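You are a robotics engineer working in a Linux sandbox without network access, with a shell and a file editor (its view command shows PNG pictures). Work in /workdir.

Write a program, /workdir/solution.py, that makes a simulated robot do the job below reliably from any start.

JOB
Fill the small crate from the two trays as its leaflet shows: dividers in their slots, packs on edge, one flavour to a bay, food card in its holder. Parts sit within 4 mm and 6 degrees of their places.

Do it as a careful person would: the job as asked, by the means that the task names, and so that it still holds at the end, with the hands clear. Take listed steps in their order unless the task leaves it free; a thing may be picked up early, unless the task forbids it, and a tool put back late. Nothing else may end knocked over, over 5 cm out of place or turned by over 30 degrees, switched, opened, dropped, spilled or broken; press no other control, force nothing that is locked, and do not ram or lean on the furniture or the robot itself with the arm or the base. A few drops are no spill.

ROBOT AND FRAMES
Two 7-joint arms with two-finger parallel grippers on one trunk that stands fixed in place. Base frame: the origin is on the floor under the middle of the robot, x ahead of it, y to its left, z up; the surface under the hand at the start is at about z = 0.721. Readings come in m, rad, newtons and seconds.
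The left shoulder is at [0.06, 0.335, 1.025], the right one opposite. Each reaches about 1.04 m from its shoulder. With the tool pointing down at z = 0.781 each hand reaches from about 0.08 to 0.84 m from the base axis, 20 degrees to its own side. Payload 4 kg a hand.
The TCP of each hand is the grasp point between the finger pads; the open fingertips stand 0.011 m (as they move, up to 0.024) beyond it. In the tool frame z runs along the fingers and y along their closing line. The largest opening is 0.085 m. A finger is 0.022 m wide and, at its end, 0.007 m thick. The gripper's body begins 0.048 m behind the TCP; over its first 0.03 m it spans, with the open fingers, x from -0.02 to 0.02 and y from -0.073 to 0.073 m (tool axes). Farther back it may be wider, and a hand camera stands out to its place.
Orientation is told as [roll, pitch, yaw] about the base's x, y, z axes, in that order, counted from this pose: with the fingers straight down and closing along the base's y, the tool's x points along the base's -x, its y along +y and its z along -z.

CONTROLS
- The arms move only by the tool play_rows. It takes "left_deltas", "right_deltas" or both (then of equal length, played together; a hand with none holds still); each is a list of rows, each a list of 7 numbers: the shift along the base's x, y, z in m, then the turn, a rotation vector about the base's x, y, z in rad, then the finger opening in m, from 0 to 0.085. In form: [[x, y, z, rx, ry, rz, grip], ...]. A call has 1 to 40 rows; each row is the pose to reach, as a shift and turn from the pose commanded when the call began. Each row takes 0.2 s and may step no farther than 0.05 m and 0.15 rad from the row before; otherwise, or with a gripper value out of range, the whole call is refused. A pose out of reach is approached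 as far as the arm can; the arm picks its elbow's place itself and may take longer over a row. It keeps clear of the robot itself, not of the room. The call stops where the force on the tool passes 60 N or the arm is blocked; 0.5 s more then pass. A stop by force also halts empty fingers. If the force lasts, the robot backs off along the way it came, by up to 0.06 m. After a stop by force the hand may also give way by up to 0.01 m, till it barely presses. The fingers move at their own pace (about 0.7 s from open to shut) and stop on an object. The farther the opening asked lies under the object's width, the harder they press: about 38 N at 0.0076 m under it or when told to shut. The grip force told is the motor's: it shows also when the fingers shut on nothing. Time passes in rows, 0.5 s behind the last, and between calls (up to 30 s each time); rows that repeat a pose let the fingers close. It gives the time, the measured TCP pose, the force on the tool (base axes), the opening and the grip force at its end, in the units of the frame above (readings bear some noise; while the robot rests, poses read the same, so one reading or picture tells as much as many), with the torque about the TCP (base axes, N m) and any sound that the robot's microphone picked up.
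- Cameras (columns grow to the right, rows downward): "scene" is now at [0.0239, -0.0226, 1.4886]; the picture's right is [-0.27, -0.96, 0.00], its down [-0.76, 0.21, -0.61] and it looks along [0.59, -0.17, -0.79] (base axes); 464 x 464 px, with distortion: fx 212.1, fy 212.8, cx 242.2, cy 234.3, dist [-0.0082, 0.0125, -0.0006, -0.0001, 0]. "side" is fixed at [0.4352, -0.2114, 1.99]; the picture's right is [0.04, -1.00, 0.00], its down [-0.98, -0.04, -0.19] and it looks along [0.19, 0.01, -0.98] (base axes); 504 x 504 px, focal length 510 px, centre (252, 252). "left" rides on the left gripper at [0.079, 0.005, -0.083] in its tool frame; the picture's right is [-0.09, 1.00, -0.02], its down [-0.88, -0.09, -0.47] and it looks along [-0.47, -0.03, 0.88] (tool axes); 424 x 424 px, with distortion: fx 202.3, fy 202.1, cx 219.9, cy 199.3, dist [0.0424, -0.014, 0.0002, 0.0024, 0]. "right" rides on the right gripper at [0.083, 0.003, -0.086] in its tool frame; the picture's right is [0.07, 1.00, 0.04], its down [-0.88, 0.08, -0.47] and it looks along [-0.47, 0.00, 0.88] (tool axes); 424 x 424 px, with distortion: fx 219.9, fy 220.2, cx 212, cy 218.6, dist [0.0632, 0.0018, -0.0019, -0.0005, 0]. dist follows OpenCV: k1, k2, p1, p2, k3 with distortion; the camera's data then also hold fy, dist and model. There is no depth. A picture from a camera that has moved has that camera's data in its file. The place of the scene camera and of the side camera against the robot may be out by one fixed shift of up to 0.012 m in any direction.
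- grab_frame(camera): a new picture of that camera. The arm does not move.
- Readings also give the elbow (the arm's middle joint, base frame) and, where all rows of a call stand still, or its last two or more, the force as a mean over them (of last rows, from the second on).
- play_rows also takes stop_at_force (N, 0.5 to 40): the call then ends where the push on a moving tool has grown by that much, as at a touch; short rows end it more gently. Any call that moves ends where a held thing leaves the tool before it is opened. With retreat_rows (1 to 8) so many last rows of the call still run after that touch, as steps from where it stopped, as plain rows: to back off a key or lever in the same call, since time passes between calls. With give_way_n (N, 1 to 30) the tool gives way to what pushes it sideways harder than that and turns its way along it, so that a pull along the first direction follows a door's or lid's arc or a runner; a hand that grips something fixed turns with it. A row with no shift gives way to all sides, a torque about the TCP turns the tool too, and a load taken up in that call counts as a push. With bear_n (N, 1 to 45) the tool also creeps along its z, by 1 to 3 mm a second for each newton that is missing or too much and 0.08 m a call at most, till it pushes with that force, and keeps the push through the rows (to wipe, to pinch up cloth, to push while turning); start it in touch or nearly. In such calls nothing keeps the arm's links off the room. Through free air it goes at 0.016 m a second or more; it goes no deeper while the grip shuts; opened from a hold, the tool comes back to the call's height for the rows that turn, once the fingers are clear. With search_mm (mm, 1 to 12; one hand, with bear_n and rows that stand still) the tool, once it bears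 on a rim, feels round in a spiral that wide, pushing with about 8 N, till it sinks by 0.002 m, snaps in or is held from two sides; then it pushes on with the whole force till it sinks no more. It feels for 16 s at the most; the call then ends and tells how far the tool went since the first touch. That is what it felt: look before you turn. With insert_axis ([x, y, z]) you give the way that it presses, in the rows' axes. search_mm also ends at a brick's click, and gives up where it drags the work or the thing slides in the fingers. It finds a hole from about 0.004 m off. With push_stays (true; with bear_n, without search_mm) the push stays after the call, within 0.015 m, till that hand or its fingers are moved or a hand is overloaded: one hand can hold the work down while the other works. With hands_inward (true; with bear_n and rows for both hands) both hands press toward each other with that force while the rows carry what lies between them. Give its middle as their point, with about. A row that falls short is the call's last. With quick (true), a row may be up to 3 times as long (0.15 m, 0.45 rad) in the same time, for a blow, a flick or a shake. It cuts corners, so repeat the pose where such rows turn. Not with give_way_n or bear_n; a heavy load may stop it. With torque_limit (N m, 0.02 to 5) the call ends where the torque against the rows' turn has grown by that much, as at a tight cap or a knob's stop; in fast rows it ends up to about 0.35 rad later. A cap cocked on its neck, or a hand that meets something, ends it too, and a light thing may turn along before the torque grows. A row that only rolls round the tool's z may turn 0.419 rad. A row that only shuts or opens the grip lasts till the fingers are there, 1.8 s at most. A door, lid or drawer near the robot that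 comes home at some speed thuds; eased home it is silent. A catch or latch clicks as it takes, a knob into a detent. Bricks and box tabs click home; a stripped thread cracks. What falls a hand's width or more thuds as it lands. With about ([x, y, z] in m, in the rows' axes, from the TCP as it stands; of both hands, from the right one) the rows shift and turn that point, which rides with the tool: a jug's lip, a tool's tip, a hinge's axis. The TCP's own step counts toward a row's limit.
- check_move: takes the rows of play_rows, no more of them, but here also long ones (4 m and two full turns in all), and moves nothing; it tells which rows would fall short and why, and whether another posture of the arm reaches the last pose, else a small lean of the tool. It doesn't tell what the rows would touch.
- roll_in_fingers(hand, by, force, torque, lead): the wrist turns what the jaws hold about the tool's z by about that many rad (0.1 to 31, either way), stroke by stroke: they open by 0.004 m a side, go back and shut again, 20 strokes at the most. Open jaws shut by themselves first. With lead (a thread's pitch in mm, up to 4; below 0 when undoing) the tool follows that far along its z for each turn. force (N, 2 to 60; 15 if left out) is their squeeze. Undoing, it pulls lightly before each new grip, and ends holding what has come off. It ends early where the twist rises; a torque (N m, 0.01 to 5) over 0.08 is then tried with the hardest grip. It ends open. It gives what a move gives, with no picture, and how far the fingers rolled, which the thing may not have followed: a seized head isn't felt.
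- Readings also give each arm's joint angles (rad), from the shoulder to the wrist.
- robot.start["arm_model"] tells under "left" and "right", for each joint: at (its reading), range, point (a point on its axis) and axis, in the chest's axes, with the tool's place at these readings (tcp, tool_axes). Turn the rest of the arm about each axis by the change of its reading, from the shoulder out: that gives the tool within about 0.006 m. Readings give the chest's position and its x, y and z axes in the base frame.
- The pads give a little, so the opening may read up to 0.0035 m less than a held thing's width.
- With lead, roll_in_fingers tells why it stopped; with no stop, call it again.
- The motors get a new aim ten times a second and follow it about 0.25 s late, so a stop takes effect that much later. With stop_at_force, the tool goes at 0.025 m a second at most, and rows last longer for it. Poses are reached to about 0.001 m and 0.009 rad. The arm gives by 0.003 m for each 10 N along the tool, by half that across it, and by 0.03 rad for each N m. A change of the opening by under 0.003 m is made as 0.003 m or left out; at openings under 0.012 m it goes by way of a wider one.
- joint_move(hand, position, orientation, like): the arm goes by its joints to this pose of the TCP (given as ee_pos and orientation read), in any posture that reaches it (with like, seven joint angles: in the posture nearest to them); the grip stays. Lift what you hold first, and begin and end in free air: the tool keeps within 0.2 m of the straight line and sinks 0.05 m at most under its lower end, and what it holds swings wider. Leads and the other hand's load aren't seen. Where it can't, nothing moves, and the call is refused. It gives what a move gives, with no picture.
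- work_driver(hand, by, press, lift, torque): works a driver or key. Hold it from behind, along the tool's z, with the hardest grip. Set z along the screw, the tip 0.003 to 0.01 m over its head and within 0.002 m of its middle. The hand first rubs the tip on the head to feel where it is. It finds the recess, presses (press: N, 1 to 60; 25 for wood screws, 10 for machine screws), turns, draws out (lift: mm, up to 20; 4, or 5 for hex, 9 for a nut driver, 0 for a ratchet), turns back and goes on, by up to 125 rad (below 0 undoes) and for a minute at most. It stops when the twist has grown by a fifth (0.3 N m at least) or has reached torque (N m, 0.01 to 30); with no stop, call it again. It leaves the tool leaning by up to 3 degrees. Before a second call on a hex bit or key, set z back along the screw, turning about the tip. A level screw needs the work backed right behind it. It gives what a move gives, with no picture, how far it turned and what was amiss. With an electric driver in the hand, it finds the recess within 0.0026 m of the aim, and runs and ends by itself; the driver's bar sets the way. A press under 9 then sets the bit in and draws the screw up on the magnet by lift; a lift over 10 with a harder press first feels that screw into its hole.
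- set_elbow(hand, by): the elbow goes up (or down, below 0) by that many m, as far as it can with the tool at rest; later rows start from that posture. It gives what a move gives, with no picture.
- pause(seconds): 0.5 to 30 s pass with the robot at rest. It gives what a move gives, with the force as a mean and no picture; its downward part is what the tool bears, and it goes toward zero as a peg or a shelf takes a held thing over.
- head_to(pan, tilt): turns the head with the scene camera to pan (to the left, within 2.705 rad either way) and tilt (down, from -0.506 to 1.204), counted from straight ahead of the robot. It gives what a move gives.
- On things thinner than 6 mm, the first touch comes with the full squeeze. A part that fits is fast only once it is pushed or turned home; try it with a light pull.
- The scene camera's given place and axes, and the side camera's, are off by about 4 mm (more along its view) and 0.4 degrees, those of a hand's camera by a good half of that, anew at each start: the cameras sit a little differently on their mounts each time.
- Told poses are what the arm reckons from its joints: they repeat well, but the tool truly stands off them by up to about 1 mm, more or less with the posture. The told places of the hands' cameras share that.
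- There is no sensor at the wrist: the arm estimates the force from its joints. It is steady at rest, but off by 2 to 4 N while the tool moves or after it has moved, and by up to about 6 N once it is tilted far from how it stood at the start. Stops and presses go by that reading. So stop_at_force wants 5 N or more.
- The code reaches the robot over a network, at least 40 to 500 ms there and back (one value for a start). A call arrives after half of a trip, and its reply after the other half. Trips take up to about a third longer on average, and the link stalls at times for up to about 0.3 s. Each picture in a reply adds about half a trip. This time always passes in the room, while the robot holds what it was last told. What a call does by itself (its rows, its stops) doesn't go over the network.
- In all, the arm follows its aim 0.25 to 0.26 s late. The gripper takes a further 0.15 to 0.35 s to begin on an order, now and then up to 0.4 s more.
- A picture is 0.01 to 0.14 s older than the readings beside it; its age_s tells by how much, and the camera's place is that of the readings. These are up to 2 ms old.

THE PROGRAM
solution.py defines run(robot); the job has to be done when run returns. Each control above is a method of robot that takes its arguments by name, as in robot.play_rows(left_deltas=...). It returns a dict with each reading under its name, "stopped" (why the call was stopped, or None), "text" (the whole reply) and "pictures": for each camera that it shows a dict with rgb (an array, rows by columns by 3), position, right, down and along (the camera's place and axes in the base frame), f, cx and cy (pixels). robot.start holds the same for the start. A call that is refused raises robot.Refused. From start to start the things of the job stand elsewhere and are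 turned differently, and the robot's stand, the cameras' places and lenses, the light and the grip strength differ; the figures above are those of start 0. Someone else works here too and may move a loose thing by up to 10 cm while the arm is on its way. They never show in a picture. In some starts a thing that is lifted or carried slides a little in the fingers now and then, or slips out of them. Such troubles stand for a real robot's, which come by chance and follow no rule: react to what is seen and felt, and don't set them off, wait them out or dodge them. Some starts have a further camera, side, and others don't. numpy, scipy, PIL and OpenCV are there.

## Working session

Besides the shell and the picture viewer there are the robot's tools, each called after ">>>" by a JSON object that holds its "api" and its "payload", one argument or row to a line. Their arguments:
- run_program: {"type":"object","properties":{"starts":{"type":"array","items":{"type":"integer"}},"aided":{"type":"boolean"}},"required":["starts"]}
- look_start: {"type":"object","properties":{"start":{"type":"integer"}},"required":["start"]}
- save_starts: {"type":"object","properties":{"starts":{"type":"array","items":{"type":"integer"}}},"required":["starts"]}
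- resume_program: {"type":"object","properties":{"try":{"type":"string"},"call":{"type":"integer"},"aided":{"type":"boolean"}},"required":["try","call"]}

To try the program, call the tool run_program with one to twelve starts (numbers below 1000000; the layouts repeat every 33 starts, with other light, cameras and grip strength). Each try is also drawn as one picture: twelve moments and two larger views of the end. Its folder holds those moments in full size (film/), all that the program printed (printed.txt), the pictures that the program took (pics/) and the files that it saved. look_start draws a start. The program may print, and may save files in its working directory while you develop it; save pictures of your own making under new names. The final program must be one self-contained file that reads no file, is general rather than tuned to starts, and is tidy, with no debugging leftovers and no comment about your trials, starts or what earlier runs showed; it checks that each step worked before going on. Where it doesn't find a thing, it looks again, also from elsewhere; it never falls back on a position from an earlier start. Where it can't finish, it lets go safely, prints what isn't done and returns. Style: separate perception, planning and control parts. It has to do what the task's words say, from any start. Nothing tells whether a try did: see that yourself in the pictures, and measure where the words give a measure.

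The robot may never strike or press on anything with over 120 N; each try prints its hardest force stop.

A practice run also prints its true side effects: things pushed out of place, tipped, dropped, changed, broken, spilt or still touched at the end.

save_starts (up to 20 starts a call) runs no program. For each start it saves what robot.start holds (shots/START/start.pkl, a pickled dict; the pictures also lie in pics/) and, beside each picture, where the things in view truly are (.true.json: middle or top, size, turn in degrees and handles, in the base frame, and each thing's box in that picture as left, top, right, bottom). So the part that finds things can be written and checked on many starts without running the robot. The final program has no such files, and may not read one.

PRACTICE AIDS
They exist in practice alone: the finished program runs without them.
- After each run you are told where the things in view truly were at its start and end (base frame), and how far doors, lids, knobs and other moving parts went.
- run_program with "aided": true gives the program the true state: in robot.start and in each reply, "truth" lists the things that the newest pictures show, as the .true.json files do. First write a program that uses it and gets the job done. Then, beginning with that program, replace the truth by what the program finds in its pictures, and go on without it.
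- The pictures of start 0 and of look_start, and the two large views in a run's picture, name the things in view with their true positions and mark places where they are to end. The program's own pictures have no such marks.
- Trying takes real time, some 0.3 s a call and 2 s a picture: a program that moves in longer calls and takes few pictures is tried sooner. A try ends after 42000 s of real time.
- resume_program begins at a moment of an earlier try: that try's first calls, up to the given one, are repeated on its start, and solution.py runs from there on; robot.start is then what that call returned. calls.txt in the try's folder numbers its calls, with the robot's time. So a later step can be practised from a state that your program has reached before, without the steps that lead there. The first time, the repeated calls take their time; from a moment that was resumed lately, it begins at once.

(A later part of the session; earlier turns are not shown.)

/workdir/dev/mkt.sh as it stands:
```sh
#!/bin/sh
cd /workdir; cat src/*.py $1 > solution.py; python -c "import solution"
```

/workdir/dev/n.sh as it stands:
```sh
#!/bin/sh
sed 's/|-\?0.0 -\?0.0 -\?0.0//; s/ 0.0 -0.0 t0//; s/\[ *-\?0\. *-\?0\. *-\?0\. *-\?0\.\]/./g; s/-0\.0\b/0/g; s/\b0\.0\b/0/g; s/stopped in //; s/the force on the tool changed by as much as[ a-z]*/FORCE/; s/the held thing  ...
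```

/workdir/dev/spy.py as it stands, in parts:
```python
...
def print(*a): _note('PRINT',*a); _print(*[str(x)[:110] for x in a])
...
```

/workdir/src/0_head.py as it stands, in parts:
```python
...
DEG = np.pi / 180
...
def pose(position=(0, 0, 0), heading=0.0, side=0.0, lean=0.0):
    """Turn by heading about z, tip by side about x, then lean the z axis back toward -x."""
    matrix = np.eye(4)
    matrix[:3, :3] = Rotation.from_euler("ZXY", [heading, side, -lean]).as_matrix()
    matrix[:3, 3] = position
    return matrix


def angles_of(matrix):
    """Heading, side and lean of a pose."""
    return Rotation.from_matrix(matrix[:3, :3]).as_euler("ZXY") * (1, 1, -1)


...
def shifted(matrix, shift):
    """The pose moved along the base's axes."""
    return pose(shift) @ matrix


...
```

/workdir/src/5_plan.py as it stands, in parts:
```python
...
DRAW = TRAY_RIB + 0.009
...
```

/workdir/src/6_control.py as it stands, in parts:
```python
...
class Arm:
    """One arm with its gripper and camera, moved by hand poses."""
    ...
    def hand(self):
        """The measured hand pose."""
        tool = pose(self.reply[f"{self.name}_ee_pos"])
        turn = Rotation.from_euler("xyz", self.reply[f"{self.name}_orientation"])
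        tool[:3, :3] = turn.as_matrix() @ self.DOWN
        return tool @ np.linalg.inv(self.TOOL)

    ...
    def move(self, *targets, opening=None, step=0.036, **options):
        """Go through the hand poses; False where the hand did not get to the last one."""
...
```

>>> {"api": "run_program", "payload": {
  "starts": [827,830,834,835,840,841,842,844,845,849,853,857]
}}

```text
start 827: the program ran to its end; ended at 932 s after 372 calls; force stops 0; side effects: none; picture: runs/062_start827/film.png
truly, at the start (base frame, m): small blue crate middle [0.684, 0.119, 0.769], turned -83.0 degrees; card divider middle [0.516, 0.209, 0.756], turned -83.0 degrees; card divider middle [0.541, -0.006, 0.756], turned 97.0 degrees; card divider middle [0.487, 0.205, 0.756], turned -83.0 degrees; card divider middle [0.512, -0.009, 0.756], turned 97.0 degrees; food card middle [0.471, 0.095, 0.76], turned 97.0 degrees; vanilla tray pack middle [0.446, 0.439, 0.767], turned -83.0 degrees; strawberry tray pack middle [0.486, 0.444, 0.767], turned -83.0 degrees; pandan tray pack middle [0.526, 0.448, 0.767], turned -83.0 degrees; chocolate tray pack middle [0.566, 0.453, 0.767], turned -83.0 degrees; strawberry tray pack middle [0.605, 0.457, 0.767], turned -83.0 degrees; orange tray pack middle [0.645, 0.462, 0.767], turned -83.0 degrees; vanilla tray pack middle [0.685, 0.467, 0.767], turned 97.0 degrees; pandan tray pack middle [0.725, 0.471, 0.767], turned 97.0 degrees; chocolate tray pack middle [0.644, -0.241, 0.767], turned 100.0 degrees; pandan tray pack middle [0.605, -0.249, 0.767], turned -78.0 degrees
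truly, at the end (base frame, m): small blue crate middle [0.684, 0.119, 0.769], turned -83.0 degrees; card divider middle [0.685, 0.158, 0.754], turned -173.0 degrees; card divider middle [0.703, 0.003, 0.754], turned 7.0 degrees; card divider middle [0.676, 0.235, 0.754], turned -173.0 degrees; card divider middle [0.693, 0.081, 0.754], turned -173.0 degrees; food card middle [0.573, 0.106, 0.806], turned -83.0 degrees; vanilla tray pack middle [0.687, 0.143, 0.767], turned -173.0 degrees; strawberry tray pack middle [0.668, 0.298, 0.767], turned -173.0 degrees; pandan tray pack middle [0.678, 0.22, 0.767], turned -173.0 degrees; chocolate tray pack middle [0.694, 0.067, 0.767], turned -174.0 degrees; strawberry tray pack middle [0.672, 0.274, 0.767], turned -173.0 degrees; orange tray pack middle [0.709, -0.06, 0.767], turned -173.0 degrees; vanilla tray pack middle [0.689, 0.119, 0.767], turned 7.0 degrees; pandan tray pack middle [0.68, 0.197, 0.767], turned 7.0 degrees; chocolate tray pack middle [0.698, 0.042, 0.767], turned 6.0 degrees; pandan tray pack middle [0.683, 0.174, 0.767], turned -174.0 degrees
The crate is filled.

start 830: the program ran to its end; ended at 959 s after 388 calls; force stops 0; side effects: none; picture: runs/062_start830/film.png
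truly, at the start (base frame, m): small blue crate middle [0.7, 0.029, 0.779], turned -84.0 degrees; card divider middle [0.526, 0.133, 0.766], turned -82.0 degrees; card divider middle [0.554, -0.081, 0.766], turned 98.0 degrees; card divider middle [0.497, 0.129, 0.766], turned -82.0 degrees; card divider middle [0.525, -0.085, 0.766], turned 98.0 degrees; food card middle [0.475, 0.021, 0.77], turned 98.0 degrees; vanilla tray pack middle [0.451, 0.368, 0.777], turned -82.0 degrees; strawberry tray pack middle [0.491, 0.373, 0.777], turned -82.0 degrees; pandan tray pack middle [0.53, 0.379, 0.777], turned -82.0 degrees; chocolate tray pack middle [0.57, 0.385, 0.777], turned -82.0 degrees; strawberry tray pack middle [0.61, 0.39, 0.777], turned -82.0 degrees; orange tray pack middle [0.649, 0.396, 0.777], turned -82.0 degrees; vanilla tray pack middle [0.614, -0.321, 0.777], turned 98.0 degrees; pandan tray pack middle [0.728, 0.407, 0.777], turned 98.0 degrees; chocolate tray pack middle [0.733, -0.305, 0.777], turned 97.0 degrees; pandan tray pack middle [0.689, 0.401, 0.777], turned 98.0 degrees
truly, at the end (base frame, m): small blue crate middle [0.7, 0.029, 0.779], turned -84.0 degrees; card divider middle [0.701, 0.068, 0.764], turned -174.0 degrees; card divider middle [0.717, -0.087, 0.764], turned 6.0 degrees; card divider middle [0.693, 0.146, 0.764], turned -174.0 degrees; card divider middle [0.709, -0.009, 0.764], turned 6.0 degrees; food card middle [0.588, 0.017, 0.816], turned -84.0 degrees; vanilla tray pack middle [0.7, 0.053, 0.777], turned -174.0 degrees; strawberry tray pack middle [0.685, 0.209, 0.777], turned -174.0 degrees; pandan tray pack middle [0.694, 0.131, 0.777], turned -175.0 degrees; chocolate tray pack middle [0.714, -0.072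, 0.777], turned -174.0 degrees; strawberry tray pack middle [0.687, 0.184, 0.777], turned -174.0 degrees; orange tray pack middle [0.722, -0.15, 0.777], turned -174.0 degrees; vanilla tray pack middle [0.707, 0.005, 0.777], turned 6.0 degrees; pandan tray pack middle [0.698, 0.082, 0.777], turned 6.0 degrees; chocolate tray pack middle [0.712, -0.049, 0.777], turned 6.0 degrees; pandan tray pack middle [0.696, 0.108, 0.777], turned 6.0 degrees
The crate is filled.

start 834: the program ran to its end; ended at 939 s after 371 calls; force stops 0; side effects: none; picture: runs/062_start834/film.png
truly, at the start (base frame, m): small blue crate middle [0.678, -0.008, 0.773], turned -86.0 degrees; card divider middle [0.515, 0.089, 0.76], turned -86.0 degrees; card divider middle [0.529, -0.126, 0.76], turned 94.0 degrees; card divider middle [0.486, 0.087, 0.76], turned -86.0 degrees; card divider middle [0.5, -0.128, 0.76], turned 94.0 degrees; food card middle [0.464, -0.022, 0.764], turned -86.0 degrees; vanilla tray pack middle [0.457, 0.323, 0.771], turned -86.0 degrees; strawberry tray pack middle [0.497, 0.326, 0.771], turned -86.0 degrees; pandan tray pack middle [0.537, 0.328, 0.771], turned -86.0 degrees; chocolate tray pack middle [0.577, 0.331, 0.771], turned -86.0 degrees; strawberry tray pack middle [0.617, 0.333, 0.771], turned -86.0 degrees; orange tray pack middle [0.657, 0.336, 0.771], turned -86.0 degrees; vanilla tray pack middle [0.739, -0.339, 0.771], turned -83.0 degrees; pandan tray pack middle [0.659, -0.349, 0.771], turned -83.0 degrees; chocolate tray pack middle [0.697, 0.338, 0.771], turned -87.0 degrees; pandan tray pack middle [0.54, -0.362, 0.771], turned -85.0 degrees
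truly, at the end (base frame, m): small blue crate middle [0.679, -0.008, 0.773], turned -86.0 degrees; card divider middle [0.69, -0.124, 0.758], turned 4.0 degrees; card divider middle [0.676, 0.109, 0.758], turned -176.0 degrees; card divider middle [0.686, -0.047, 0.758], turned 4.0 degrees; food card middle [0.566, -0.015, 0.81], turned -86.0 degrees; vanilla tray pack middle [0.681, 0.016, 0.771], turned -176.0 degrees; strawberry tray pack middle [0.672, 0.171, 0.771], turned -176.0 degrees; pandan tray pack middle [0.677, 0.094, 0.771], turned -176.0 degrees; chocolate tray pack middle [0.687, -0.086, 0.771], turned -177.0 degrees; strawberry tray pack middle [0.672, 0.147, 0.771], turned -176.0 degrees; orange tray pack middle [0.692, -0.164, 0.771], turned -177.0 degrees; vanilla tray pack middle [0.684, -0.033, 0.771], turned -177.0 degrees; pandan tray pack middle [0.679, 0.046, 0.771], turned -176.0 degrees; chocolate tray pack middle [0.69, -0.11, 0.771], turned -177.0 degrees; pandan tray pack middle [0.678, 0.069, 0.771], turned -177.0 degrees; orange tray pack middle [0.691, -0.14, 0.771], turned 4.0 degrees
The crate is filled.

start 835: the program ran to its end; ended at 1161 s after 412 calls; force stops 0; side effects: none; picture: runs/062_start835/film.png
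truly, at the start (base frame, m): small blue crate middle [0.727, -0.092, 0.777], turned -91.0 degrees; card divider middle [0.553, 0.029, 0.764], turned -90.0 degrees; card divider middle [0.555, -0.187, 0.764], turned 90.0 degrees; card divider middle [0.524, 0.028, 0.764], turned -90.0 degrees; card divider middle [0.526, -0.188, 0.764], turned 90.0 degrees; food card middle [0.496, -0.08, 0.768], turned 90.0 degrees; vanilla tray pack middle [0.512, 0.258, 0.775], turned -89.0 degrees; strawberry tray pack middle [0.552, 0.259, 0.775], turned -89.0 degrees; pandan tray pack middle [0.592, 0.259, 0.775], turned -89.0 degrees; chocolate tray pack middle [0.632, 0.259, 0.775], turned -89.0 degrees; strawberry tray pack middle [0.672, 0.26, 0.775], turned -89.0 degrees; orange tray pack middle [0.712, 0.26, 0.775], turned -89.0 degrees; vanilla tray pack middle [0.752, 0.261, 0.775], turned 91.0 degrees; pandan tray pack middle [0.792, 0.261, 0.775], turned 91.0 degrees; chocolate tray pack middle [0.513, -0.448, 0.775], turned 95.0 degrees; pandan tray pack middle [0.553, -0.445, 0.775], turned 95.0 degrees
truly, at the end (base frame, m): small blue crate middle [0.727, -0.092, 0.777], turned -91.0 degrees; card divider middle [0.729, -0.209, 0.762], turned 179.0 degrees; card divider middle [0.731, -0.131, 0.762], turned -1.0 degrees; card divider middle [0.735, 0.025, 0.762], turned 179.0 degrees; card divider middle [0.732, -0.053, 0.762], turned -1.0 degrees; food card middle [0.614, -0.088, 0.814], turned 89.0 degrees; vanilla tray pack middle [0.731, -0.091, 0.775], turned 179.0 degrees; strawberry tray pack middle [0.735, 0.09, 0.775], turned 179.0 degrees; pandan tray pack middle [0.733, -0.014, 0.775], turned 178.0 degrees; chocolate tray pack middle [0.729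, -0.194, 0.775], turned 178.0 degrees; strawberry tray pack middle [0.734, 0.064, 0.775], turned 179.0 degrees; orange tray pack middle [0.726, -0.272, 0.775], turned 178.0 degrees; vanilla tray pack middle [0.731, -0.117, 0.775], turned 179.0 degrees; pandan tray pack middle [0.733, -0.039, 0.775], turned 179.0 degrees; chocolate tray pack middle [0.728, -0.145, 0.775], turned -2.0 degrees; pandan tray pack middle [0.733, 0.01, 0.775], turned -2.0 degrees
The crate is filled.

start 840: the program ran to its end; ended at 971 s after 380 calls; force stops 0; side effects: none; picture: runs/062_start840/film.png
truly, at the start (base frame, m): small blue crate middle [0.645, 0.011, 0.767], turned -87.0 degrees; card divider middle [0.483, 0.111, 0.754], turned -87.0 degrees; card divider middle [0.483, -0.1, 0.754], turned 92.0 degrees; card divider middle [0.454, 0.109, 0.754], turned -87.0 degrees; card divider middle [0.465, -0.106, 0.754], turned 93.0 degrees; food card middle [0.43, 0.0, 0.758], turned 93.0 degrees; vanilla tray pack middle [0.428, 0.345, 0.765], turned -87.0 degrees; strawberry tray pack middle [0.468, 0.347, 0.765], turned -87.0 degrees; pandan tray pack middle [0.508, 0.349, 0.765], turned -87.0 degrees; chocolate tray pack middle [0.548, 0.351, 0.765], turned -87.0 degrees; strawberry tray pack middle [0.588, 0.353, 0.765], turned -87.0 degrees; orange tray pack middle [0.628, 0.355, 0.765], turned -87.0 degrees; vanilla tray pack middle [0.507, -0.334, 0.765], turned 89.0 degrees; pandan tray pack middle [0.587, -0.334, 0.765], turned 89.0 degrees; chocolate tray pack middle [0.667, 0.357, 0.765], turned 94.0 degrees; pandan tray pack middle [0.467, -0.334, 0.765], turned 90.0 degrees
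truly, at the end (base frame, m): small blue crate middle [0.645, 0.011, 0.767], turned -87.0 degrees; card divider middle [0.647, 0.05, 0.752], turned -177.0 degrees; card divider middle [0.656, -0.105, 0.752], turned 3.0 degrees; card divider middle [0.644, 0.128, 0.752], turned -177.0 degrees; card divider middle [0.651, -0.028, 0.752], turned 3.0 degrees; food card middle [0.533, 0.006, 0.804], turned -87.0 degrees; vanilla tray pack middle [0.648, 0.035, 0.765], turned -177.0 degrees; strawberry tray pack middle [0.641, 0.191, 0.765], turned -177.0 degrees; pandan tray pack middle [0.645, 0.113, 0.765], turned -177.0 degrees; chocolate tray pack middle [0.655, -0.067, 0.765], turned -177.0 degrees; strawberry tray pack middle [0.641, 0.167, 0.765], turned -177.0 degrees; orange tray pack middle [0.659, -0.17, 0.765], turned -177.0 degrees; vanilla tray pack middle [0.649, 0.01, 0.765], turned 3.0 degrees; pandan tray pack middle [0.647, 0.065, 0.765], turned 3.0 degrees; chocolate tray pack middle [0.655, -0.091, 0.765], turned 3.0 degrees; pandan tray pack middle [0.645, 0.09, 0.765], turned 3.0 degrees
vanilla pack 1: the pack slipped out while lifting
The crate is filled.

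start 841: the program ran to its end; ended at 1040 s after 386 calls; force stops 0; side effects: none; picture: runs/062_start841/film.png
truly, at the start (base frame, m): small blue crate middle [0.686, -0.085, 0.775], turned -97.0 degrees; card divider middle [0.553, 0.066, 0.762], turned -96.0 degrees; card divider middle [0.53, -0.148, 0.762], turned 84.0 degrees; card divider middle [0.524, 0.069, 0.762], turned -96.0 degrees; card divider middle [0.501, -0.145, 0.762], turned 84.0 degrees; food card middle [0.484, -0.035, 0.766], turned 84.0 degrees; vanilla tray pack middle [0.546, 0.346, 0.773], turned -103.0 degrees; strawberry tray pack middle [0.585, 0.337, 0.773], turned -103.0 degrees; pandan tray pack middle [0.624, 0.328, 0.773], turned -103.0 degrees; chocolate tray pack middle [0.663, 0.318, 0.773], turned -103.0 degrees; strawberry tray pack middle [0.702, 0.309, 0.773], turned -103.0 degrees; orange tray pack middle [0.741, 0.3, 0.773], turned -103.0 degrees; vanilla tray pack middle [0.78, 0.292, 0.773], turned 77.0 degrees; pandan tray pack middle [0.819, 0.281, 0.773], turned 77.0 degrees; chocolate tray pack middle [0.451, -0.384, 0.773], turned 74.0 degrees; pandan tray pack middle [0.528, -0.406, 0.773], turned 74.0 degrees
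truly, at the end (base frame, m): small blue crate middle [0.687, -0.085, 0.775], turned -97.0 degrees; card divider middle [0.678, -0.202, 0.76], turned 173.0 degrees; card divider middle [0.696, -0.047, 0.76], turned -7.0 degrees; card divider middle [0.687, -0.124, 0.76], turned 173.0 degrees; card divider middle [0.705, 0.03, 0.76], turned -7.0 degrees; food card middle [0.575, -0.072, 0.812], turned 83.0 degrees; vanilla tray pack middle [0.694, -0.062, 0.773], turned 173.0 degrees; strawberry tray pack middle [0.713, 0.093, 0.773], turned 173.0 degrees; pandan tray pack middle [0.7, -0.008, 0.773], turned 173.0 degrees; chocolate tray pack middle [0.679, -0.187, 0.773], turned 173.0 degrees; strawberry tray pack middle [0.71, 0.069, 0.773], turned 173.0 degrees; orange tray pack middle [0.67, -0.265, 0.773], turned 173.0 degrees; vanilla tray pack middle [0.688, -0.11, 0.773], turned -7.0 degrees; pandan tray pack middle [0.698, -0.032, 0.773], turned -6.0 degrees; chocolate tray pack middle [0.685, -0.139, 0.773], turned -7.0 degrees; pandan tray pack middle [0.703, 0.016, 0.773], turned -7.0 degrees
The crate is filled.

start 842: the program ran to its end; ended at 1001 s after 364 calls; force stops 0; side effects: none; picture: runs/062_start842/film.png
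truly, at the start (base frame, m): small blue crate middle [0.639, 0.217, 0.768], turned -76.0 degrees; card divider middle [0.46, 0.283, 0.755], turned -76.0 degrees; card divider middle [0.514, 0.073, 0.755], turned 104.0 degrees; card divider middle [0.432, 0.275, 0.755], turned -76.0 degrees; card divider middle [0.472, 0.069, 0.755], turned 103.0 degrees; food card middle [0.431, 0.164, 0.759], turned 104.0 degrees; vanilla tray pack middle [0.359, 0.501, 0.766], turned -76.0 degrees; strawberry tray pack middle [0.398, 0.511, 0.766], turned -76.0 degrees; pandan tray pack middle [0.437, 0.521, 0.766], turned -76.0 degrees; chocolate tray pack middle [0.476, 0.531, 0.766], turned -76.0 degrees; strawberry tray pack middle [0.514, 0.541, 0.766], turned -76.0 degrees; orange tray pack middle [0.553, 0.551, 0.766], turned -76.0 degrees; vanilla tray pack middle [0.718, -0.114, 0.766], turned -67.0 degrees; pandan tray pack middle [0.571, -0.177, 0.766], turned -67.0 degrees; chocolate tray pack middle [0.534, -0.193, 0.766], turned 114.0 degrees; pandan tray pack middle [0.645, -0.146, 0.766], turned -67.0 degrees
truly, at the end (base frame, m): small blue crate middle [0.639, 0.217, 0.768], turned -76.0 degrees; card divider middle [0.634, 0.255, 0.753], turned -166.0 degrees; card divider middle [0.673, 0.104, 0.753], turned -165.0 degrees; card divider middle [0.614, 0.332, 0.753], turned -166.0 degrees; card divider middle [0.653, 0.18, 0.753], turned -166.0 degrees; food card middle [0.53, 0.189, 0.805], turned -75.0 degrees; vanilla tray pack middle [0.637, 0.241, 0.766], turned -166.0 degrees; strawberry tray pack middle [0.598, 0.393, 0.766], turned -166.0 degrees; pandan tray pack middle [0.617, 0.318, 0.766], turned -165.0 degrees; chocolate tray pack middle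 [0.657, 0.165, 0.766], turned -165.0 degrees; strawberry tray pack middle [0.604, 0.37, 0.766], turned -166.0 degrees; orange tray pack middle [0.676, 0.09, 0.766], turned -165.0 degrees; vanilla tray pack middle [0.649, 0.195, 0.766], turned 14.0 degrees; pandan tray pack middle [0.625, 0.295, 0.766], turned 14.0 degrees; chocolate tray pack middle [0.664, 0.143, 0.766], turned -165.0 degrees; pandan tray pack middle [0.63, 0.272, 0.766], turned 14.0 degrees
The crate is filled.

start 844: the program ran to its end; ended at 974 s after 408 calls; force stops 0; side effects: none; picture: runs/062_start844/film.png
truly, at the start (base frame, m): small blue crate middle [0.766, -0.211, 0.762], turned -99.0 degrees; card divider middle [0.628, -0.08, 0.749], turned -99.0 degrees; card divider middle [0.594, -0.293, 0.749], turned 81.0 degrees; card divider middle [0.6, -0.075, 0.749], turned -99.0 degrees; card divider middle [0.566, -0.288, 0.749], turned 81.0 degrees; food card middle [0.564, -0.169, 0.753], turned 83.0 degrees; vanilla tray pack middle [0.624, 0.171, 0.76], turned -99.0 degrees; strawberry tray pack middle [0.664, 0.164, 0.76], turned -99.0 degrees; pandan tray pack middle [0.703, 0.158, 0.76], turned -99.0 degrees; chocolate tray pack middle [0.743, 0.151, 0.76], turned -99.0 degrees; strawberry tray pack middle [0.782, 0.145, 0.76], turned -99.0 degrees; orange tray pack middle [0.822, 0.138, 0.76], turned -99.0 degrees; vanilla tray pack middle [0.861, 0.131, 0.76], turned 81.0 degrees; pandan tray pack middle [0.9, 0.125, 0.76], turned 81.0 degrees; chocolate tray pack middle [0.543, -0.529, 0.76], turned 83.0 degrees; pandan tray pack middle [0.742, -0.552, 0.76], turned 83.0 degrees
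truly, at the end (base frame, m): small blue crate middle [0.766, -0.211, 0.762], turned -99.0 degrees; card divider middle [0.752, -0.327, 0.747], turned 171.0 degrees; card divider middle [0.777, -0.173, 0.747], turned -9.0 degrees; card divider middle [0.765, -0.25, 0.747], turned 171.0 degrees; card divider middle [0.79, -0.096, 0.747], turned -9.0 degrees; food card middle [0.655, -0.193, 0.799], turned 81.0 degrees; vanilla tray pack middle [0.77, -0.211, 0.76], turned 171.0 degrees; strawberry tray pack middle [0.795, -0.058, 0.76], turned 171.0 degrees; pandan tray pack middle [0.782, -0.135, 0.76], turned 171.0 degrees; chocolate tray pack middle [0.754, -0.313, 0.76], turned 171.0 degrees; strawberry tray pack middle [0.791, -0.081, 0.76], turned 171.0 degrees; orange tray pack middle [0.745, -0.365, 0.76], turned -9.0 degrees; vanilla tray pack middle [0.766, -0.235, 0.76], turned 171.0 degrees; pandan tray pack middle [0.779, -0.159, 0.76], turned -9.0 degrees; chocolate tray pack middle [0.762, -0.264, 0.76], turned -9.0 degrees; pandan tray pack middle [0.787, -0.111, 0.76], turned 171.0 degrees
The crate is filled.

start 845: the program ran to its end; ended at 918 s after 381 calls; force stops 0; side effects: none; picture: runs/062_start845/film.png
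truly, at the start (base frame, m): small blue crate middle [0.669, -0.175, 0.761], turned -102.0 degrees; card divider middle [0.539, -0.036, 0.748], turned -102.0 degrees; card divider middle [0.493, -0.247, 0.748], turned 78.0 degrees; card divider middle [0.511, -0.03, 0.748], turned -102.0 degrees; card divider middle [0.465, -0.241, 0.748], turned 78.0 degrees; food card middle [0.459, -0.129, 0.752], turned 78.0 degrees; vanilla tray pack middle [0.548, 0.205, 0.759], turned -102.0 degrees; strawberry tray pack middle [0.587, 0.196, 0.759], turned -102.0 degrees; pandan tray pack middle [0.626, 0.187, 0.759], turned -102.0 degrees; chocolate tray pack middle [0.665, 0.179, 0.759], turned -102.0 degrees; strawberry tray pack middle [0.704, 0.17, 0.759], turned -102.0 degrees; orange tray pack middle [0.743, 0.162, 0.759], turned -102.0 degrees; vanilla tray pack middle [0.783, 0.153, 0.759], turned 78.0 degrees; pandan tray pack middle [0.632, -0.537, 0.759], turned -109.0 degrees; chocolate tray pack middle [0.556, -0.511, 0.759], turned 71.0 degrees; pandan tray pack middle [0.443, -0.474, 0.759], turned 71.0 degrees
truly, at the end (base frame, m): small blue crate middle [0.669, -0.175, 0.761], turned -102.0 degrees; card divider middle [0.648, -0.291, 0.746], turned 167.0 degrees; card divider middle [0.682, -0.138, 0.746], turned -13.0 degrees; card divider middle [0.665, -0.215, 0.746], turned 168.0 degrees; card divider middle [0.699, -0.061, 0.746], turned -12.0 degrees; food card middle [0.559, -0.151, 0.798], turned 77.0 degrees; vanilla tray pack middle [0.674, -0.176, 0.759], turned 168.0 degrees; strawberry tray pack middle [0.713, 0.0, 0.759], turned 167.0 degrees; pandan tray pack middle [0.685, -0.124, 0.759], turned 167.0 degrees; chocolate tray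 pack middle [0.653, -0.277, 0.759], turned 167.0 degrees; strawberry tray pack middle [0.707, -0.024, 0.759], turned 167.0 degrees; orange tray pack middle [0.635, -0.353, 0.759], turned 167.0 degrees; vanilla tray pack middle [0.668, -0.199, 0.759], turned -12.0 degrees; pandan tray pack middle [0.689, -0.101, 0.759], turned 168.0 degrees; chocolate tray pack middle [0.662, -0.229, 0.759], turned -13.0 degrees; pandan tray pack middle [0.696, -0.075, 0.759], turned -13.0 degrees
The crate is filled.

start 849: the program ran to its end; ended at 1868 s after 639 calls; force stops 0; side effects: none; picture: runs/062_start849/film.png
truly, at the start (base frame, m): small blue crate middle [0.699, -0.074, 0.779], turned -93.0 degrees; card divider middle [0.548, 0.043, 0.766], turned -93.0 degrees; card divider middle [0.536, -0.173, 0.766], turned 87.0 degrees; card divider middle [0.519, 0.045, 0.766], turned -93.0 degrees; card divider middle [0.507, -0.171, 0.766], turned 87.0 degrees; food card middle [0.484, -0.062, 0.77], turned 87.0 degrees; vanilla tray pack middle [0.523, 0.299, 0.777], turned -86.0 degrees; strawberry tray pack middle [0.563, 0.302, 0.777], turned -86.0 degrees; pandan tray pack middle [0.602, 0.305, 0.777], turned -86.0 degrees; chocolate tray pack middle [0.642, 0.307, 0.777], turned -86.0 degrees; strawberry tray pack middle [0.682, 0.31, 0.777], turned -86.0 degrees; orange tray pack middle [0.722, 0.313, 0.777], turned -86.0 degrees; vanilla tray pack middle [0.802, 0.319, 0.777], turned -86.0 degrees; pandan tray pack middle [0.762, 0.314, 0.777], turned -86.0 degrees; chocolate tray pack middle [0.605, -0.416, 0.777], turned 82.0 degrees; pandan tray pack middle [0.526, -0.404, 0.777], turned 82.0 degrees
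truly, at the end (base frame, m): small blue crate middle [0.7, -0.074, 0.779], turned -93.0 degrees; card divider middle [0.7, -0.191, 0.764], turned 177.0 degrees; card divider middle [0.703, -0.114, 0.764], turned -3.0 degrees; card divider middle [0.711, 0.042, 0.764], turned 177.0 degrees; card divider middle [0.707, -0.035, 0.764], turned -3.0 degrees; food card middle [0.484, -0.061, 0.77], turned 87.0 degrees; vanilla tray pack middle [0.706, -0.075, 0.777], turned 177.0 degrees; strawberry tray pack middle [0.714, 0.105, 0.777], turned 177.0 degrees; pandan tray pack middle [0.71, 0.027, 0.777], turned 177.0 degrees; chocolate tray pack middle [0.642, 0.307, 0.777], turned -86.0 degrees; strawberry tray pack middle [0.713, 0.081, 0.777], turned 177.0 degrees; orange tray pack middle [0.722, 0.313, 0.777], turned -86.0 degrees; vanilla tray pack middle [0.921, 0.328, 0.739], turned -86.0 degrees; pandan tray pack middle [0.707, -0.022, 0.777], turned -3.0 degrees; chocolate tray pack middle [0.605, -0.416, 0.777], turned 82.0 degrees; pandan tray pack middle [0.709, 0.004, 0.777], turned -3.0 degrees
vanilla pack 3: the pack slipped out while lifting
vanilla pack 3: the pack is not to be seen where it stood
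vanilla pack 3: no such part is seen within reach
vanilla pack 3: no such part is seen within reach
vanilla pack 3: no such part is seen within reach
vanilla pack 3: no such part is seen within reach
Stopped: vanilla pack 3 could not be placed
Not in place: vanilla pack 3, chocolate pack 1, chocolate pack 2, chocolate pack 3, orange pack 1, orange pack 2, orange pack 3, food card.

start 853: the program ran to its end; ended at 983 s after 378 calls; force stops 0; side effects: none; picture: runs/062_start853/film.png
truly, at the start (base frame, m): small blue crate middle [0.729, -0.017, 0.768], turned -85.0 degrees; card divider middle [0.562, 0.083, 0.755], turned -85.0 degrees; card divider middle [0.581, -0.132, 0.755], turned 95.0 degrees; card divider middle [0.533, 0.081, 0.755], turned -85.0 degrees; card divider middle [0.552, -0.134, 0.755], turned 95.0 degrees; food card middle [0.514, -0.029, 0.759], turned 95.0 degrees; vanilla tray pack middle [0.505, 0.319, 0.766], turned -75.0 degrees; strawberry tray pack middle [0.543, 0.33, 0.766], turned -75.0 degrees; pandan tray pack middle [0.582, 0.34, 0.766], turned -75.0 degrees; chocolate tray pack middle [0.621, 0.35, 0.766], turned -75.0 degrees; strawberry tray pack middle [0.659, 0.36, 0.766], turned -75.0 degrees; orange tray pack middle [0.698, 0.37, 0.766], turned -75.0 degrees; vanilla tray pack middle [0.775, 0.392, 0.766], turned -75.0 degrees; pandan tray pack middle [0.737, 0.379, 0.766], turned -75.0 degrees; chocolate tray pack middle [0.769, -0.376, 0.766], turned -84.0 degrees; pandan tray pack middle [0.689, -0.383, 0.766], turned 96.0 degrees
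truly, at the end (base frame, m): small blue crate middle [0.729, -0.017, 0.768], turned -85.0 degrees; card divider middle [0.731, 0.022, 0.753], turned -175.0 degrees; card divider middle [0.744, -0.133, 0.753], turned 5.0 degrees; card divider middle [0.724, 0.1, 0.753], turned -175.0 degrees; card divider middle [0.736, -0.056, 0.753], turned 5.0 degrees; food card middle [0.617, -0.026, 0.805], turned 95.0 degrees; vanilla tray pack middle [0.732, 0.007, 0.766], turned -175.0 degrees; strawberry tray pack middle [0.721, 0.164, 0.766], turned -175.0 degrees; pandan tray pack middle [0.726, 0.085, 0.766], turned -175.0 degrees; chocolate tray pack middle [0.742, -0.118, 0.766], turned -175.0 degrees; strawberry tray pack middle [0.723, 0.14, 0.766], turned -176.0 degrees; orange tray pack middle [0.747, -0.196, 0.766], turned 5.0 degrees; vanilla tray pack middle [0.736, -0.041, 0.766], turned 5.0 degrees; pandan tray pack middle [0.729, 0.062, 0.766], turned -175.0 degrees; chocolate tray pack middle [0.74, -0.094, 0.766], turned 5.0 degrees; pandan tray pack middle [0.729, 0.036, 0.766], turned 5.0 degrees
The crate is filled.

start 857: the program ran to its end; ended at 883 s after 362 calls; force stops 0; side effects: none; picture: runs/062_start857/film.png
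truly, at the start (base frame, m): small blue crate middle [0.644, -0.224, 0.776], turned -98.0 degrees; card divider middle [0.486, -0.079, 0.763], turned -98.0 degrees; card divider middle [0.454, -0.293, 0.763], turned 82.0 degrees; card divider middle [0.457, -0.075, 0.763], turned -98.0 degrees; card divider middle [0.426, -0.289, 0.763], turned 82.0 degrees; food card middle [0.422, -0.177, 0.767], turned 83.0 degrees; vanilla tray pack middle [0.478, 0.177, 0.774], turned -101.0 degrees; strawberry tray pack middle [0.518, 0.169, 0.774], turned -101.0 degrees; pandan tray pack middle [0.557, 0.162, 0.774], turned -101.0 degrees; chocolate tray pack middle [0.596, 0.154, 0.774], turned -101.0 degrees; strawberry tray pack middle [0.636, 0.147, 0.774], turned -101.0 degrees; orange tray pack middle [0.675, 0.139, 0.774], turned -101.0 degrees; vanilla tray pack middle [0.714, 0.132, 0.774], turned -101.0 degrees; pandan tray pack middle [0.581, -0.56, 0.774], turned -98.0 degrees; chocolate tray pack middle [0.541, -0.555, 0.774], turned -98.0 degrees; pandan tray pack middle [0.621, -0.566, 0.774], turned 82.0 degrees
truly, at the end (base frame, m): small blue crate middle [0.644, -0.224, 0.776], turned -98.0 degrees; card divider middle [0.633, -0.34, 0.761], turned 172.0 degrees; card divider middle [0.655, -0.186, 0.761], turned -8.0 degrees; card divider middle [0.644, -0.264, 0.761], turned 172.0 degrees; card divider middle [0.665, -0.109, 0.761], turned -8.0 degrees; food card middle [0.533, -0.208, 0.813], turned 82.0 degrees; vanilla tray pack middle [0.649, -0.223, 0.774], turned 172.0 degrees; strawberry tray pack middle [0.671, -0.071, 0.774], turned 172.0 degrees; pandan tray pack middle [0.658, -0.171, 0.774], turned 172.0 degrees; chocolate tray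 pack middle [0.635, -0.326, 0.774], turned 172.0 degrees; strawberry tray pack middle [0.668, -0.095, 0.774], turned 172.0 degrees; orange tray pack middle [0.628, -0.379, 0.774], turned 171.0 degrees; vanilla tray pack middle [0.645, -0.249, 0.774], turned -8.0 degrees; pandan tray pack middle [0.665, -0.123, 0.774], turned 172.0 degrees; chocolate tray pack middle [0.638, -0.302, 0.774], turned 172.0 degrees; pandan tray pack middle [0.661, -0.147, 0.774], turned -8.0 degrees
The crate is filled.
```

```bash
cd /workdir && grep -B8 -A4 "slipped" runs/043_start120/notes.txt | dev/n.sh | head -16; ls dev | tr '\n' ' ' | cut -c1-900; echo; ls runs/043_start120 | grep -v log | tr '\n' ' '; python - <<'E'
import glob,os,cv2,numpy as np
R='/workdir/runs/062_start849/'
fs=[f for f in sorted(glob.glob(R+'pics/*.png')) if not os.path.basename(f).startswith('000')]
C=[l.split() for l in open(R+'calls.txt')]
g=[c for c in C if 'grab_frame' in c]
k=[i for i,f in enumerate(fs) if 'scene' in f][1]
for f,c in list(zip(fs,g))[k-3:k+1]: print(os.path.basename(f),c)
print(';'.join(' '.join(c[:2]) for c in C if c[0].isdigit() and int(g[k-2][0])<=int(c[0])<=int(g[k-1][0])))
ims=[cv2.resize(cv2.imread(f),(560,560),interpolation=cv2.INTER_CUBIC) for f in fs[k-2:k]]
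s=cv2.imread(fs[k]); ims.append(cv2.resize(s,(560,560),interpolation=cv2.INTER_CUBIC))
cv2.imwrite('/workdir/v/a.png',np.hstack(ims))
E
```

```text
 grip 18.3: 20.3/7.6 
 held #194 -1.2 0.2 -2.7|0.1 0 0.8 sc 0.84 w 20.3 f 7
 held #195 -0.5 0 -2.5|-0.1 0 -0.2 sc 0.83 w 20.3 f 8
 locate #196 -0.6 0.3 0|-0.3 0 0 s0.88
T call 516 t 1310.1 pandan left lean 5 [ 0. -24. -11. -10.] . [ 72. 389.] > [-166. 423.]
 locate #197 0 0 0 s0.85 TRUE pand -0.2 -1.0 0|-0.1
 grip 18.3: 20.3/8.8 
 ! 522 left t 1324.5 row 3 (left hand): SLIP [] [2.2, 0.9, 0.8] tip [ 47. 391. 119.]
PRINT pandan pack 3: the pack slipped out while lifting
T call 524 t 1328.4 pandan left lean 5 [ 0. -24. -11. -10.] . [ 73. 390.] > [-165. 424.]
 locate #198 NONE
PRINT pandan pack 3: the pack is not to be seen where it stood
calib share 0.87
b.py d.py e5.py e6.py e7.py ed.py fit0.py fov.py g.py geo.py h_shallow.py h_slots.py job_survey.py kin.py lint.py m1.py m2.py m3.py m4.py m5.py m6.py meas.py mkt.sh n.sh p1.py p2.py solution_v50.py solution_v53.py solution_v60.py spy.py src_v12 src_v19 src_v32 src_v43 src_v48 src_v50 src_v53 src_v60 t1.py t10.py t11.py t12.py t13.py t14.py t15.py t16.py t17.py t18.py t19.py t2.py t20.py t21.py t22.py t23.py t24.py t25.py t26.py t27.py t28.py t29.py t3.py t30.py t31.py t32.py t33.py t34.py t35.py t36.py t4.py t5.py t6.py t7.py t8.py t9.py t_gap.py t_slip.py upset.py v.py vv.py x1.py x10.py x11.py x12.py x13.py x14.py x15.py x16.py x17.py x18.py x2.py x3.py x4.py x5.py x6.py x7.py x8.py x9.py xlib.py xs.sh 

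calls.txt film film.png notes.txt pics printed.txt solution.py 283_left.png ['240', '652.9', 's', 'grab_frame']
287_left.png ['244', '664.4', 's', 'grab_frame']
300_left.png ['256', '691.6', 's', 'grab_frame']
304_scene.png ['260', '699.9', 's', 'grab_frame']
244 664.4;245 668.2;246 669.8;247 672.0;248 674.2;249 676.4;250 679.6;251 681.9;252 683.1;253 686.8;254 689.1;255 691.3;256 691.6
```

View /workdir/v/a.png

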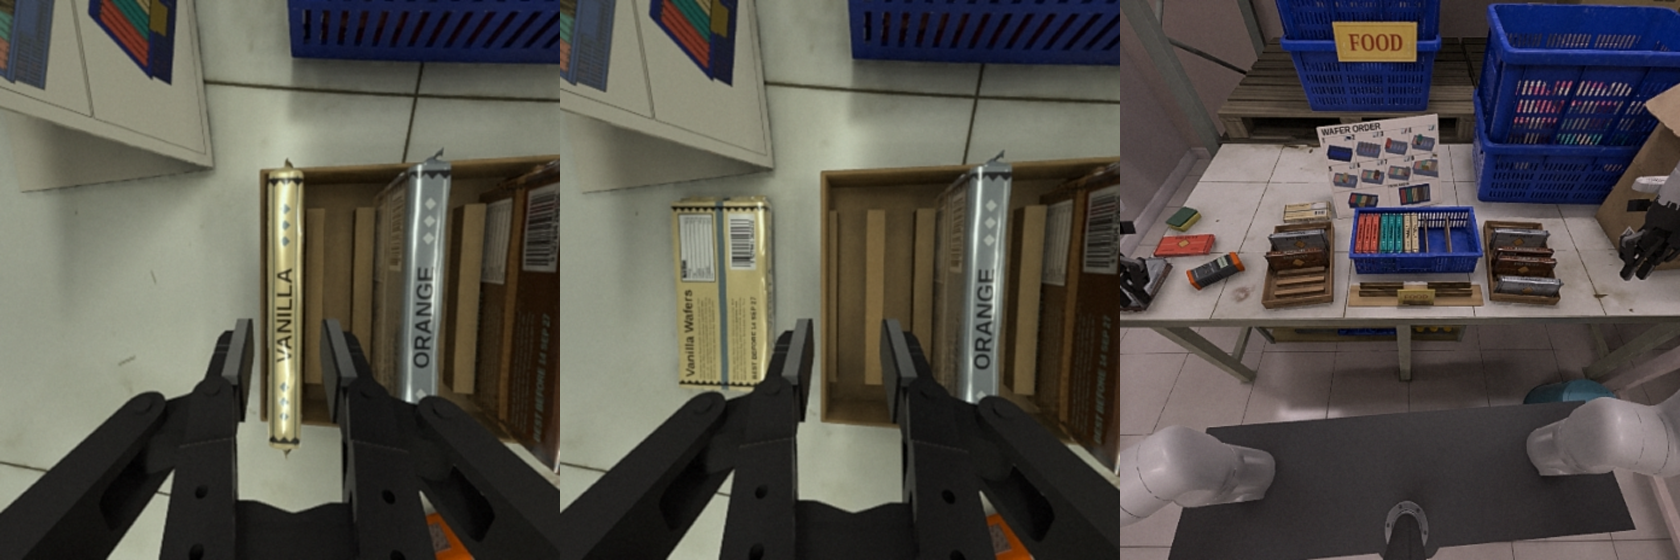

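```bash
cd /workdir && cat > dev/t_slip.py <<'E'


def run(robot):
    arm=Arm(robot,'left'); h=arm.hand; arm.opening=0.01815
    def tr(r): return [(t['centre'],t.get('tilt')) for t in r.get('truth') or [] if 'vanilla' in t['name'] and t['centre'][1]>.25]
    def st(t): print(t,arm.reply['time'],(arm.hand[:3,3]*1e3).round(1),(angles_of(arm.hand)/DEG).round(1),'%.1f %.1f'%(arm.width*1e3,arm.squeeze),arm.reply['left_contact_force'],arm.stopped[:50],[l for l in arm.reply['text'].split('\n') if 'sound' in l or 'thud' in l],tr(arm.reply))
    st('start')
    up=(h@pose(lean=-angles_of(h)[2]))[:3,2]
    arm.move(shifted(h,up*DRAW),shifted(h,up*.111),step=.012); st('lift')
    for i in range(3): print(tr(robot.grab_frame(camera='left')))
E
dev/mkt.sh dev/t_slip.py
```

```text
(no output)
```

>>> {"api": "resume_program", "payload": {
  "try": "062_start849",
  "call": 249,
  "aided": true
}}

```text
start 849: the program ran to its end; ended at 681 s after 4 calls; force stops 0; side effects: none; picture: runs/063_start849/film.png
truly, at the start (base frame, m): small blue crate middle [0.699, -0.074, 0.779], turned -93.0 degrees; card divider middle [0.548, 0.043, 0.766], turned -93.0 degrees; card divider middle [0.536, -0.173, 0.766], turned 87.0 degrees; card divider middle [0.519, 0.045, 0.766], turned -93.0 degrees; card divider middle [0.507, -0.171, 0.766], turned 87.0 degrees; food card middle [0.484, -0.062, 0.77], turned 87.0 degrees; vanilla tray pack middle [0.523, 0.299, 0.777], turned -86.0 degrees; strawberry tray pack middle [0.563, 0.302, 0.777], turned -86.0 degrees; pandan tray pack middle [0.602, 0.305, 0.777], turned -86.0 degrees; chocolate tray pack middle [0.642, 0.307, 0.777], turned -86.0 degrees; strawberry tray pack middle [0.682, 0.31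, 0.777], turned -86.0 degrees; orange tray pack middle [0.722, 0.313, 0.777], turned -86.0 degrees; vanilla tray pack middle [0.802, 0.319, 0.777], turned -86.0 degrees; pandan tray pack middle [0.762, 0.314, 0.777], turned -86.0 degrees; chocolate tray pack middle [0.605, -0.416, 0.777], turned 82.0 degrees; pandan tray pack middle [0.526, -0.404, 0.777], turned 82.0 degrees
truly, at the end (base frame, m): small blue crate middle [0.7, -0.074, 0.779], turned -93.0 degrees; card divider middle [0.7, -0.191, 0.764], turned 177.0 degrees; card divider middle [0.703, -0.114, 0.764], turned -3.0 degrees; card divider middle [0.711, 0.042, 0.764], turned 177.0 degrees; card divider middle [0.707, -0.035, 0.764], turned -3.0 degrees; food card middle [0.484, -0.061, 0.77], turned 87.0 degrees; vanilla tray pack middle [0.706, -0.075, 0.777], turned 177.0 degrees; strawberry tray pack middle [0.714, 0.105, 0.777], turned 177.0 degrees; pandan tray pack middle [0.71, 0.027, 0.777], turned 177.0 degrees; chocolate tray pack middle [0.642, 0.307, 0.777], turned -86.0 degrees; strawberry tray pack middle [0.713, 0.081, 0.777], turned 177.0 degrees; orange tray pack middle [0.722, 0.313, 0.777], turned -86.0 degrees; vanilla tray pack middle [0.788, 0.323, 0.795], turned -87.0 degrees; pandan tray pack middle [0.707, -0.022, 0.777], turned -3.0 degrees; chocolate tray pack middle [0.605, -0.416, 0.777], turned 82.0 degrees; pandan tray pack middle [0.709, 0.004, 0.777], turned -3.0 degrees
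start 676.4 [795.9 317.2 808.7] [-86.    4.9  20.1] 20.4 5.4 [1.5, -0.5, 0.4]  [] [([0.798, 0.319, 0.777], 5)]
lift 679.6 [786.1 317.7 919.5] [-86.    5.   20.1] 17.6 0.0 [1.4, -1.1, -0.5] stopped in row 12 (left hand): the held thing left [] [([0.788, 0.323, 0.795], 0)]
[([0.788, 0.323, 0.795], 0)]
[([0.788, 0.323, 0.795], 0)]
[([0.788, 0.323, 0.795], 0)]
```

```bash
cd /workdir && sed -i 's/arm.move(shifted(h,up\*DRAW),shifted(h,up\*.111),step=.012)/arm.move(shifted(h,up*DRAW),raised(h,.111),step=.012)/' dev/t_slip.py && dev/mkt.sh dev/t_slip.py; grep -n -A14 "^def stations" dev/src_v43/5_plan.py | tail -6
```

```text
58-    drawn = shifted(gripping, tipped[:3, 2] * DRAW)
59-    rise = crate[2, 3] + RIM_HEIGHT + CLEARANCE + shape.height - top[2, 3] - DRAW
60-    along = (top @ pose(side=way.tilt + way.twist))[:3, 2]
61-    return Stations(above, astride, gripping, drawn, shifted(drawn, along * rise / along[2]))
62-
63-
```

>>> {"api": "resume_program", "payload": {
  "try": "062_start849",
  "call": 249,
  "aided": true
}}

```text
start 849: the program ran to its end; ended at 681 s after 4 calls; force stops 0; side effects: order vanilla is still touched; picture: runs/064_start849/film.png
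truly, at the start (base frame, m): small blue crate middle [0.699, -0.074, 0.779], turned -93.0 degrees; card divider middle [0.548, 0.043, 0.766], turned -93.0 degrees; card divider middle [0.536, -0.173, 0.766], turned 87.0 degrees; card divider middle [0.519, 0.045, 0.766], turned -93.0 degrees; card divider middle [0.507, -0.171, 0.766], turned 87.0 degrees; food card middle [0.484, -0.062, 0.77], turned 87.0 degrees; vanilla tray pack middle [0.523, 0.299, 0.777], turned -86.0 degrees; strawberry tray pack middle [0.563, 0.302, 0.777], turned -86.0 degrees; pandan tray pack middle [0.602, 0.305, 0.777], turned -86.0 degrees; chocolate tray pack middle [0.642, 0.307, 0.777], turned -86.0 degrees; strawberry tray pack middle [0.682, 0.31, 0.777], turned -86.0 degrees; orange tray pack middle [0.722, 0.313, 0.777], turned -86.0 degrees; vanilla tray pack middle [0.802, 0.319, 0.777], turned -86.0 degrees; pandan tray pack middle [0.762, 0.314, 0.777], turned -86.0 degrees; chocolate tray pack middle [0.605, -0.416, 0.777], turned 82.0 degrees; pandan tray pack middle [0.526, -0.404, 0.777], turned 82.0 degrees
truly, at the end (base frame, m): small blue crate middle [0.7, -0.074, 0.779], turned -93.0 degrees; card divider middle [0.7, -0.191, 0.764], turned 177.0 degrees; card divider middle [0.703, -0.114, 0.764], turned -3.0 degrees; card divider middle [0.711, 0.042, 0.764], turned 177.0 degrees; card divider middle [0.707, -0.035, 0.764], turned -3.0 degrees; food card middle [0.484, -0.061, 0.77], turned 87.0 degrees; vanilla tray pack middle [0.706, -0.075, 0.777], turned 177.0 degrees; strawberry tray pack middle [0.714, 0.105, 0.777], turned 177.0 degrees; pandan tray pack middle [0.71, 0.027, 0.777], turned 177.0 degrees; chocolate tray pack middle [0.642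, 0.307, 0.777], turned -86.0 degrees; strawberry tray pack middle [0.713, 0.081, 0.777], turned 177.0 degrees; orange tray pack middle [0.722, 0.313, 0.777], turned -86.0 degrees; vanilla tray pack middle [0.798, 0.319, 0.888], turned -86.0 degrees; pandan tray pack middle [0.707, -0.022, 0.777], turned -3.0 degrees; chocolate tray pack middle [0.605, -0.416, 0.777], turned 82.0 degrees; pandan tray pack middle [0.709, 0.004, 0.777], turned -3.0 degrees
start 676.4 [795.9 317.2 808.7] [-86.    4.9  20.1] 20.4 5.4 [1.5, -0.5, 0.4]  [] [([0.798, 0.319, 0.777], 5)]
lift 679.8 [794.5 318.2 918.9] [-85.9   5.2  20.1] 20.4 5.3 [1.6, -0.8, -1.6]  [] [([0.798, 0.319, 0.888], 6)]
[([0.798, 0.319, 0.888], 6)]
[([0.798, 0.319, 0.888], 6)]
[([0.798, 0.319, 0.888], 6)]
```

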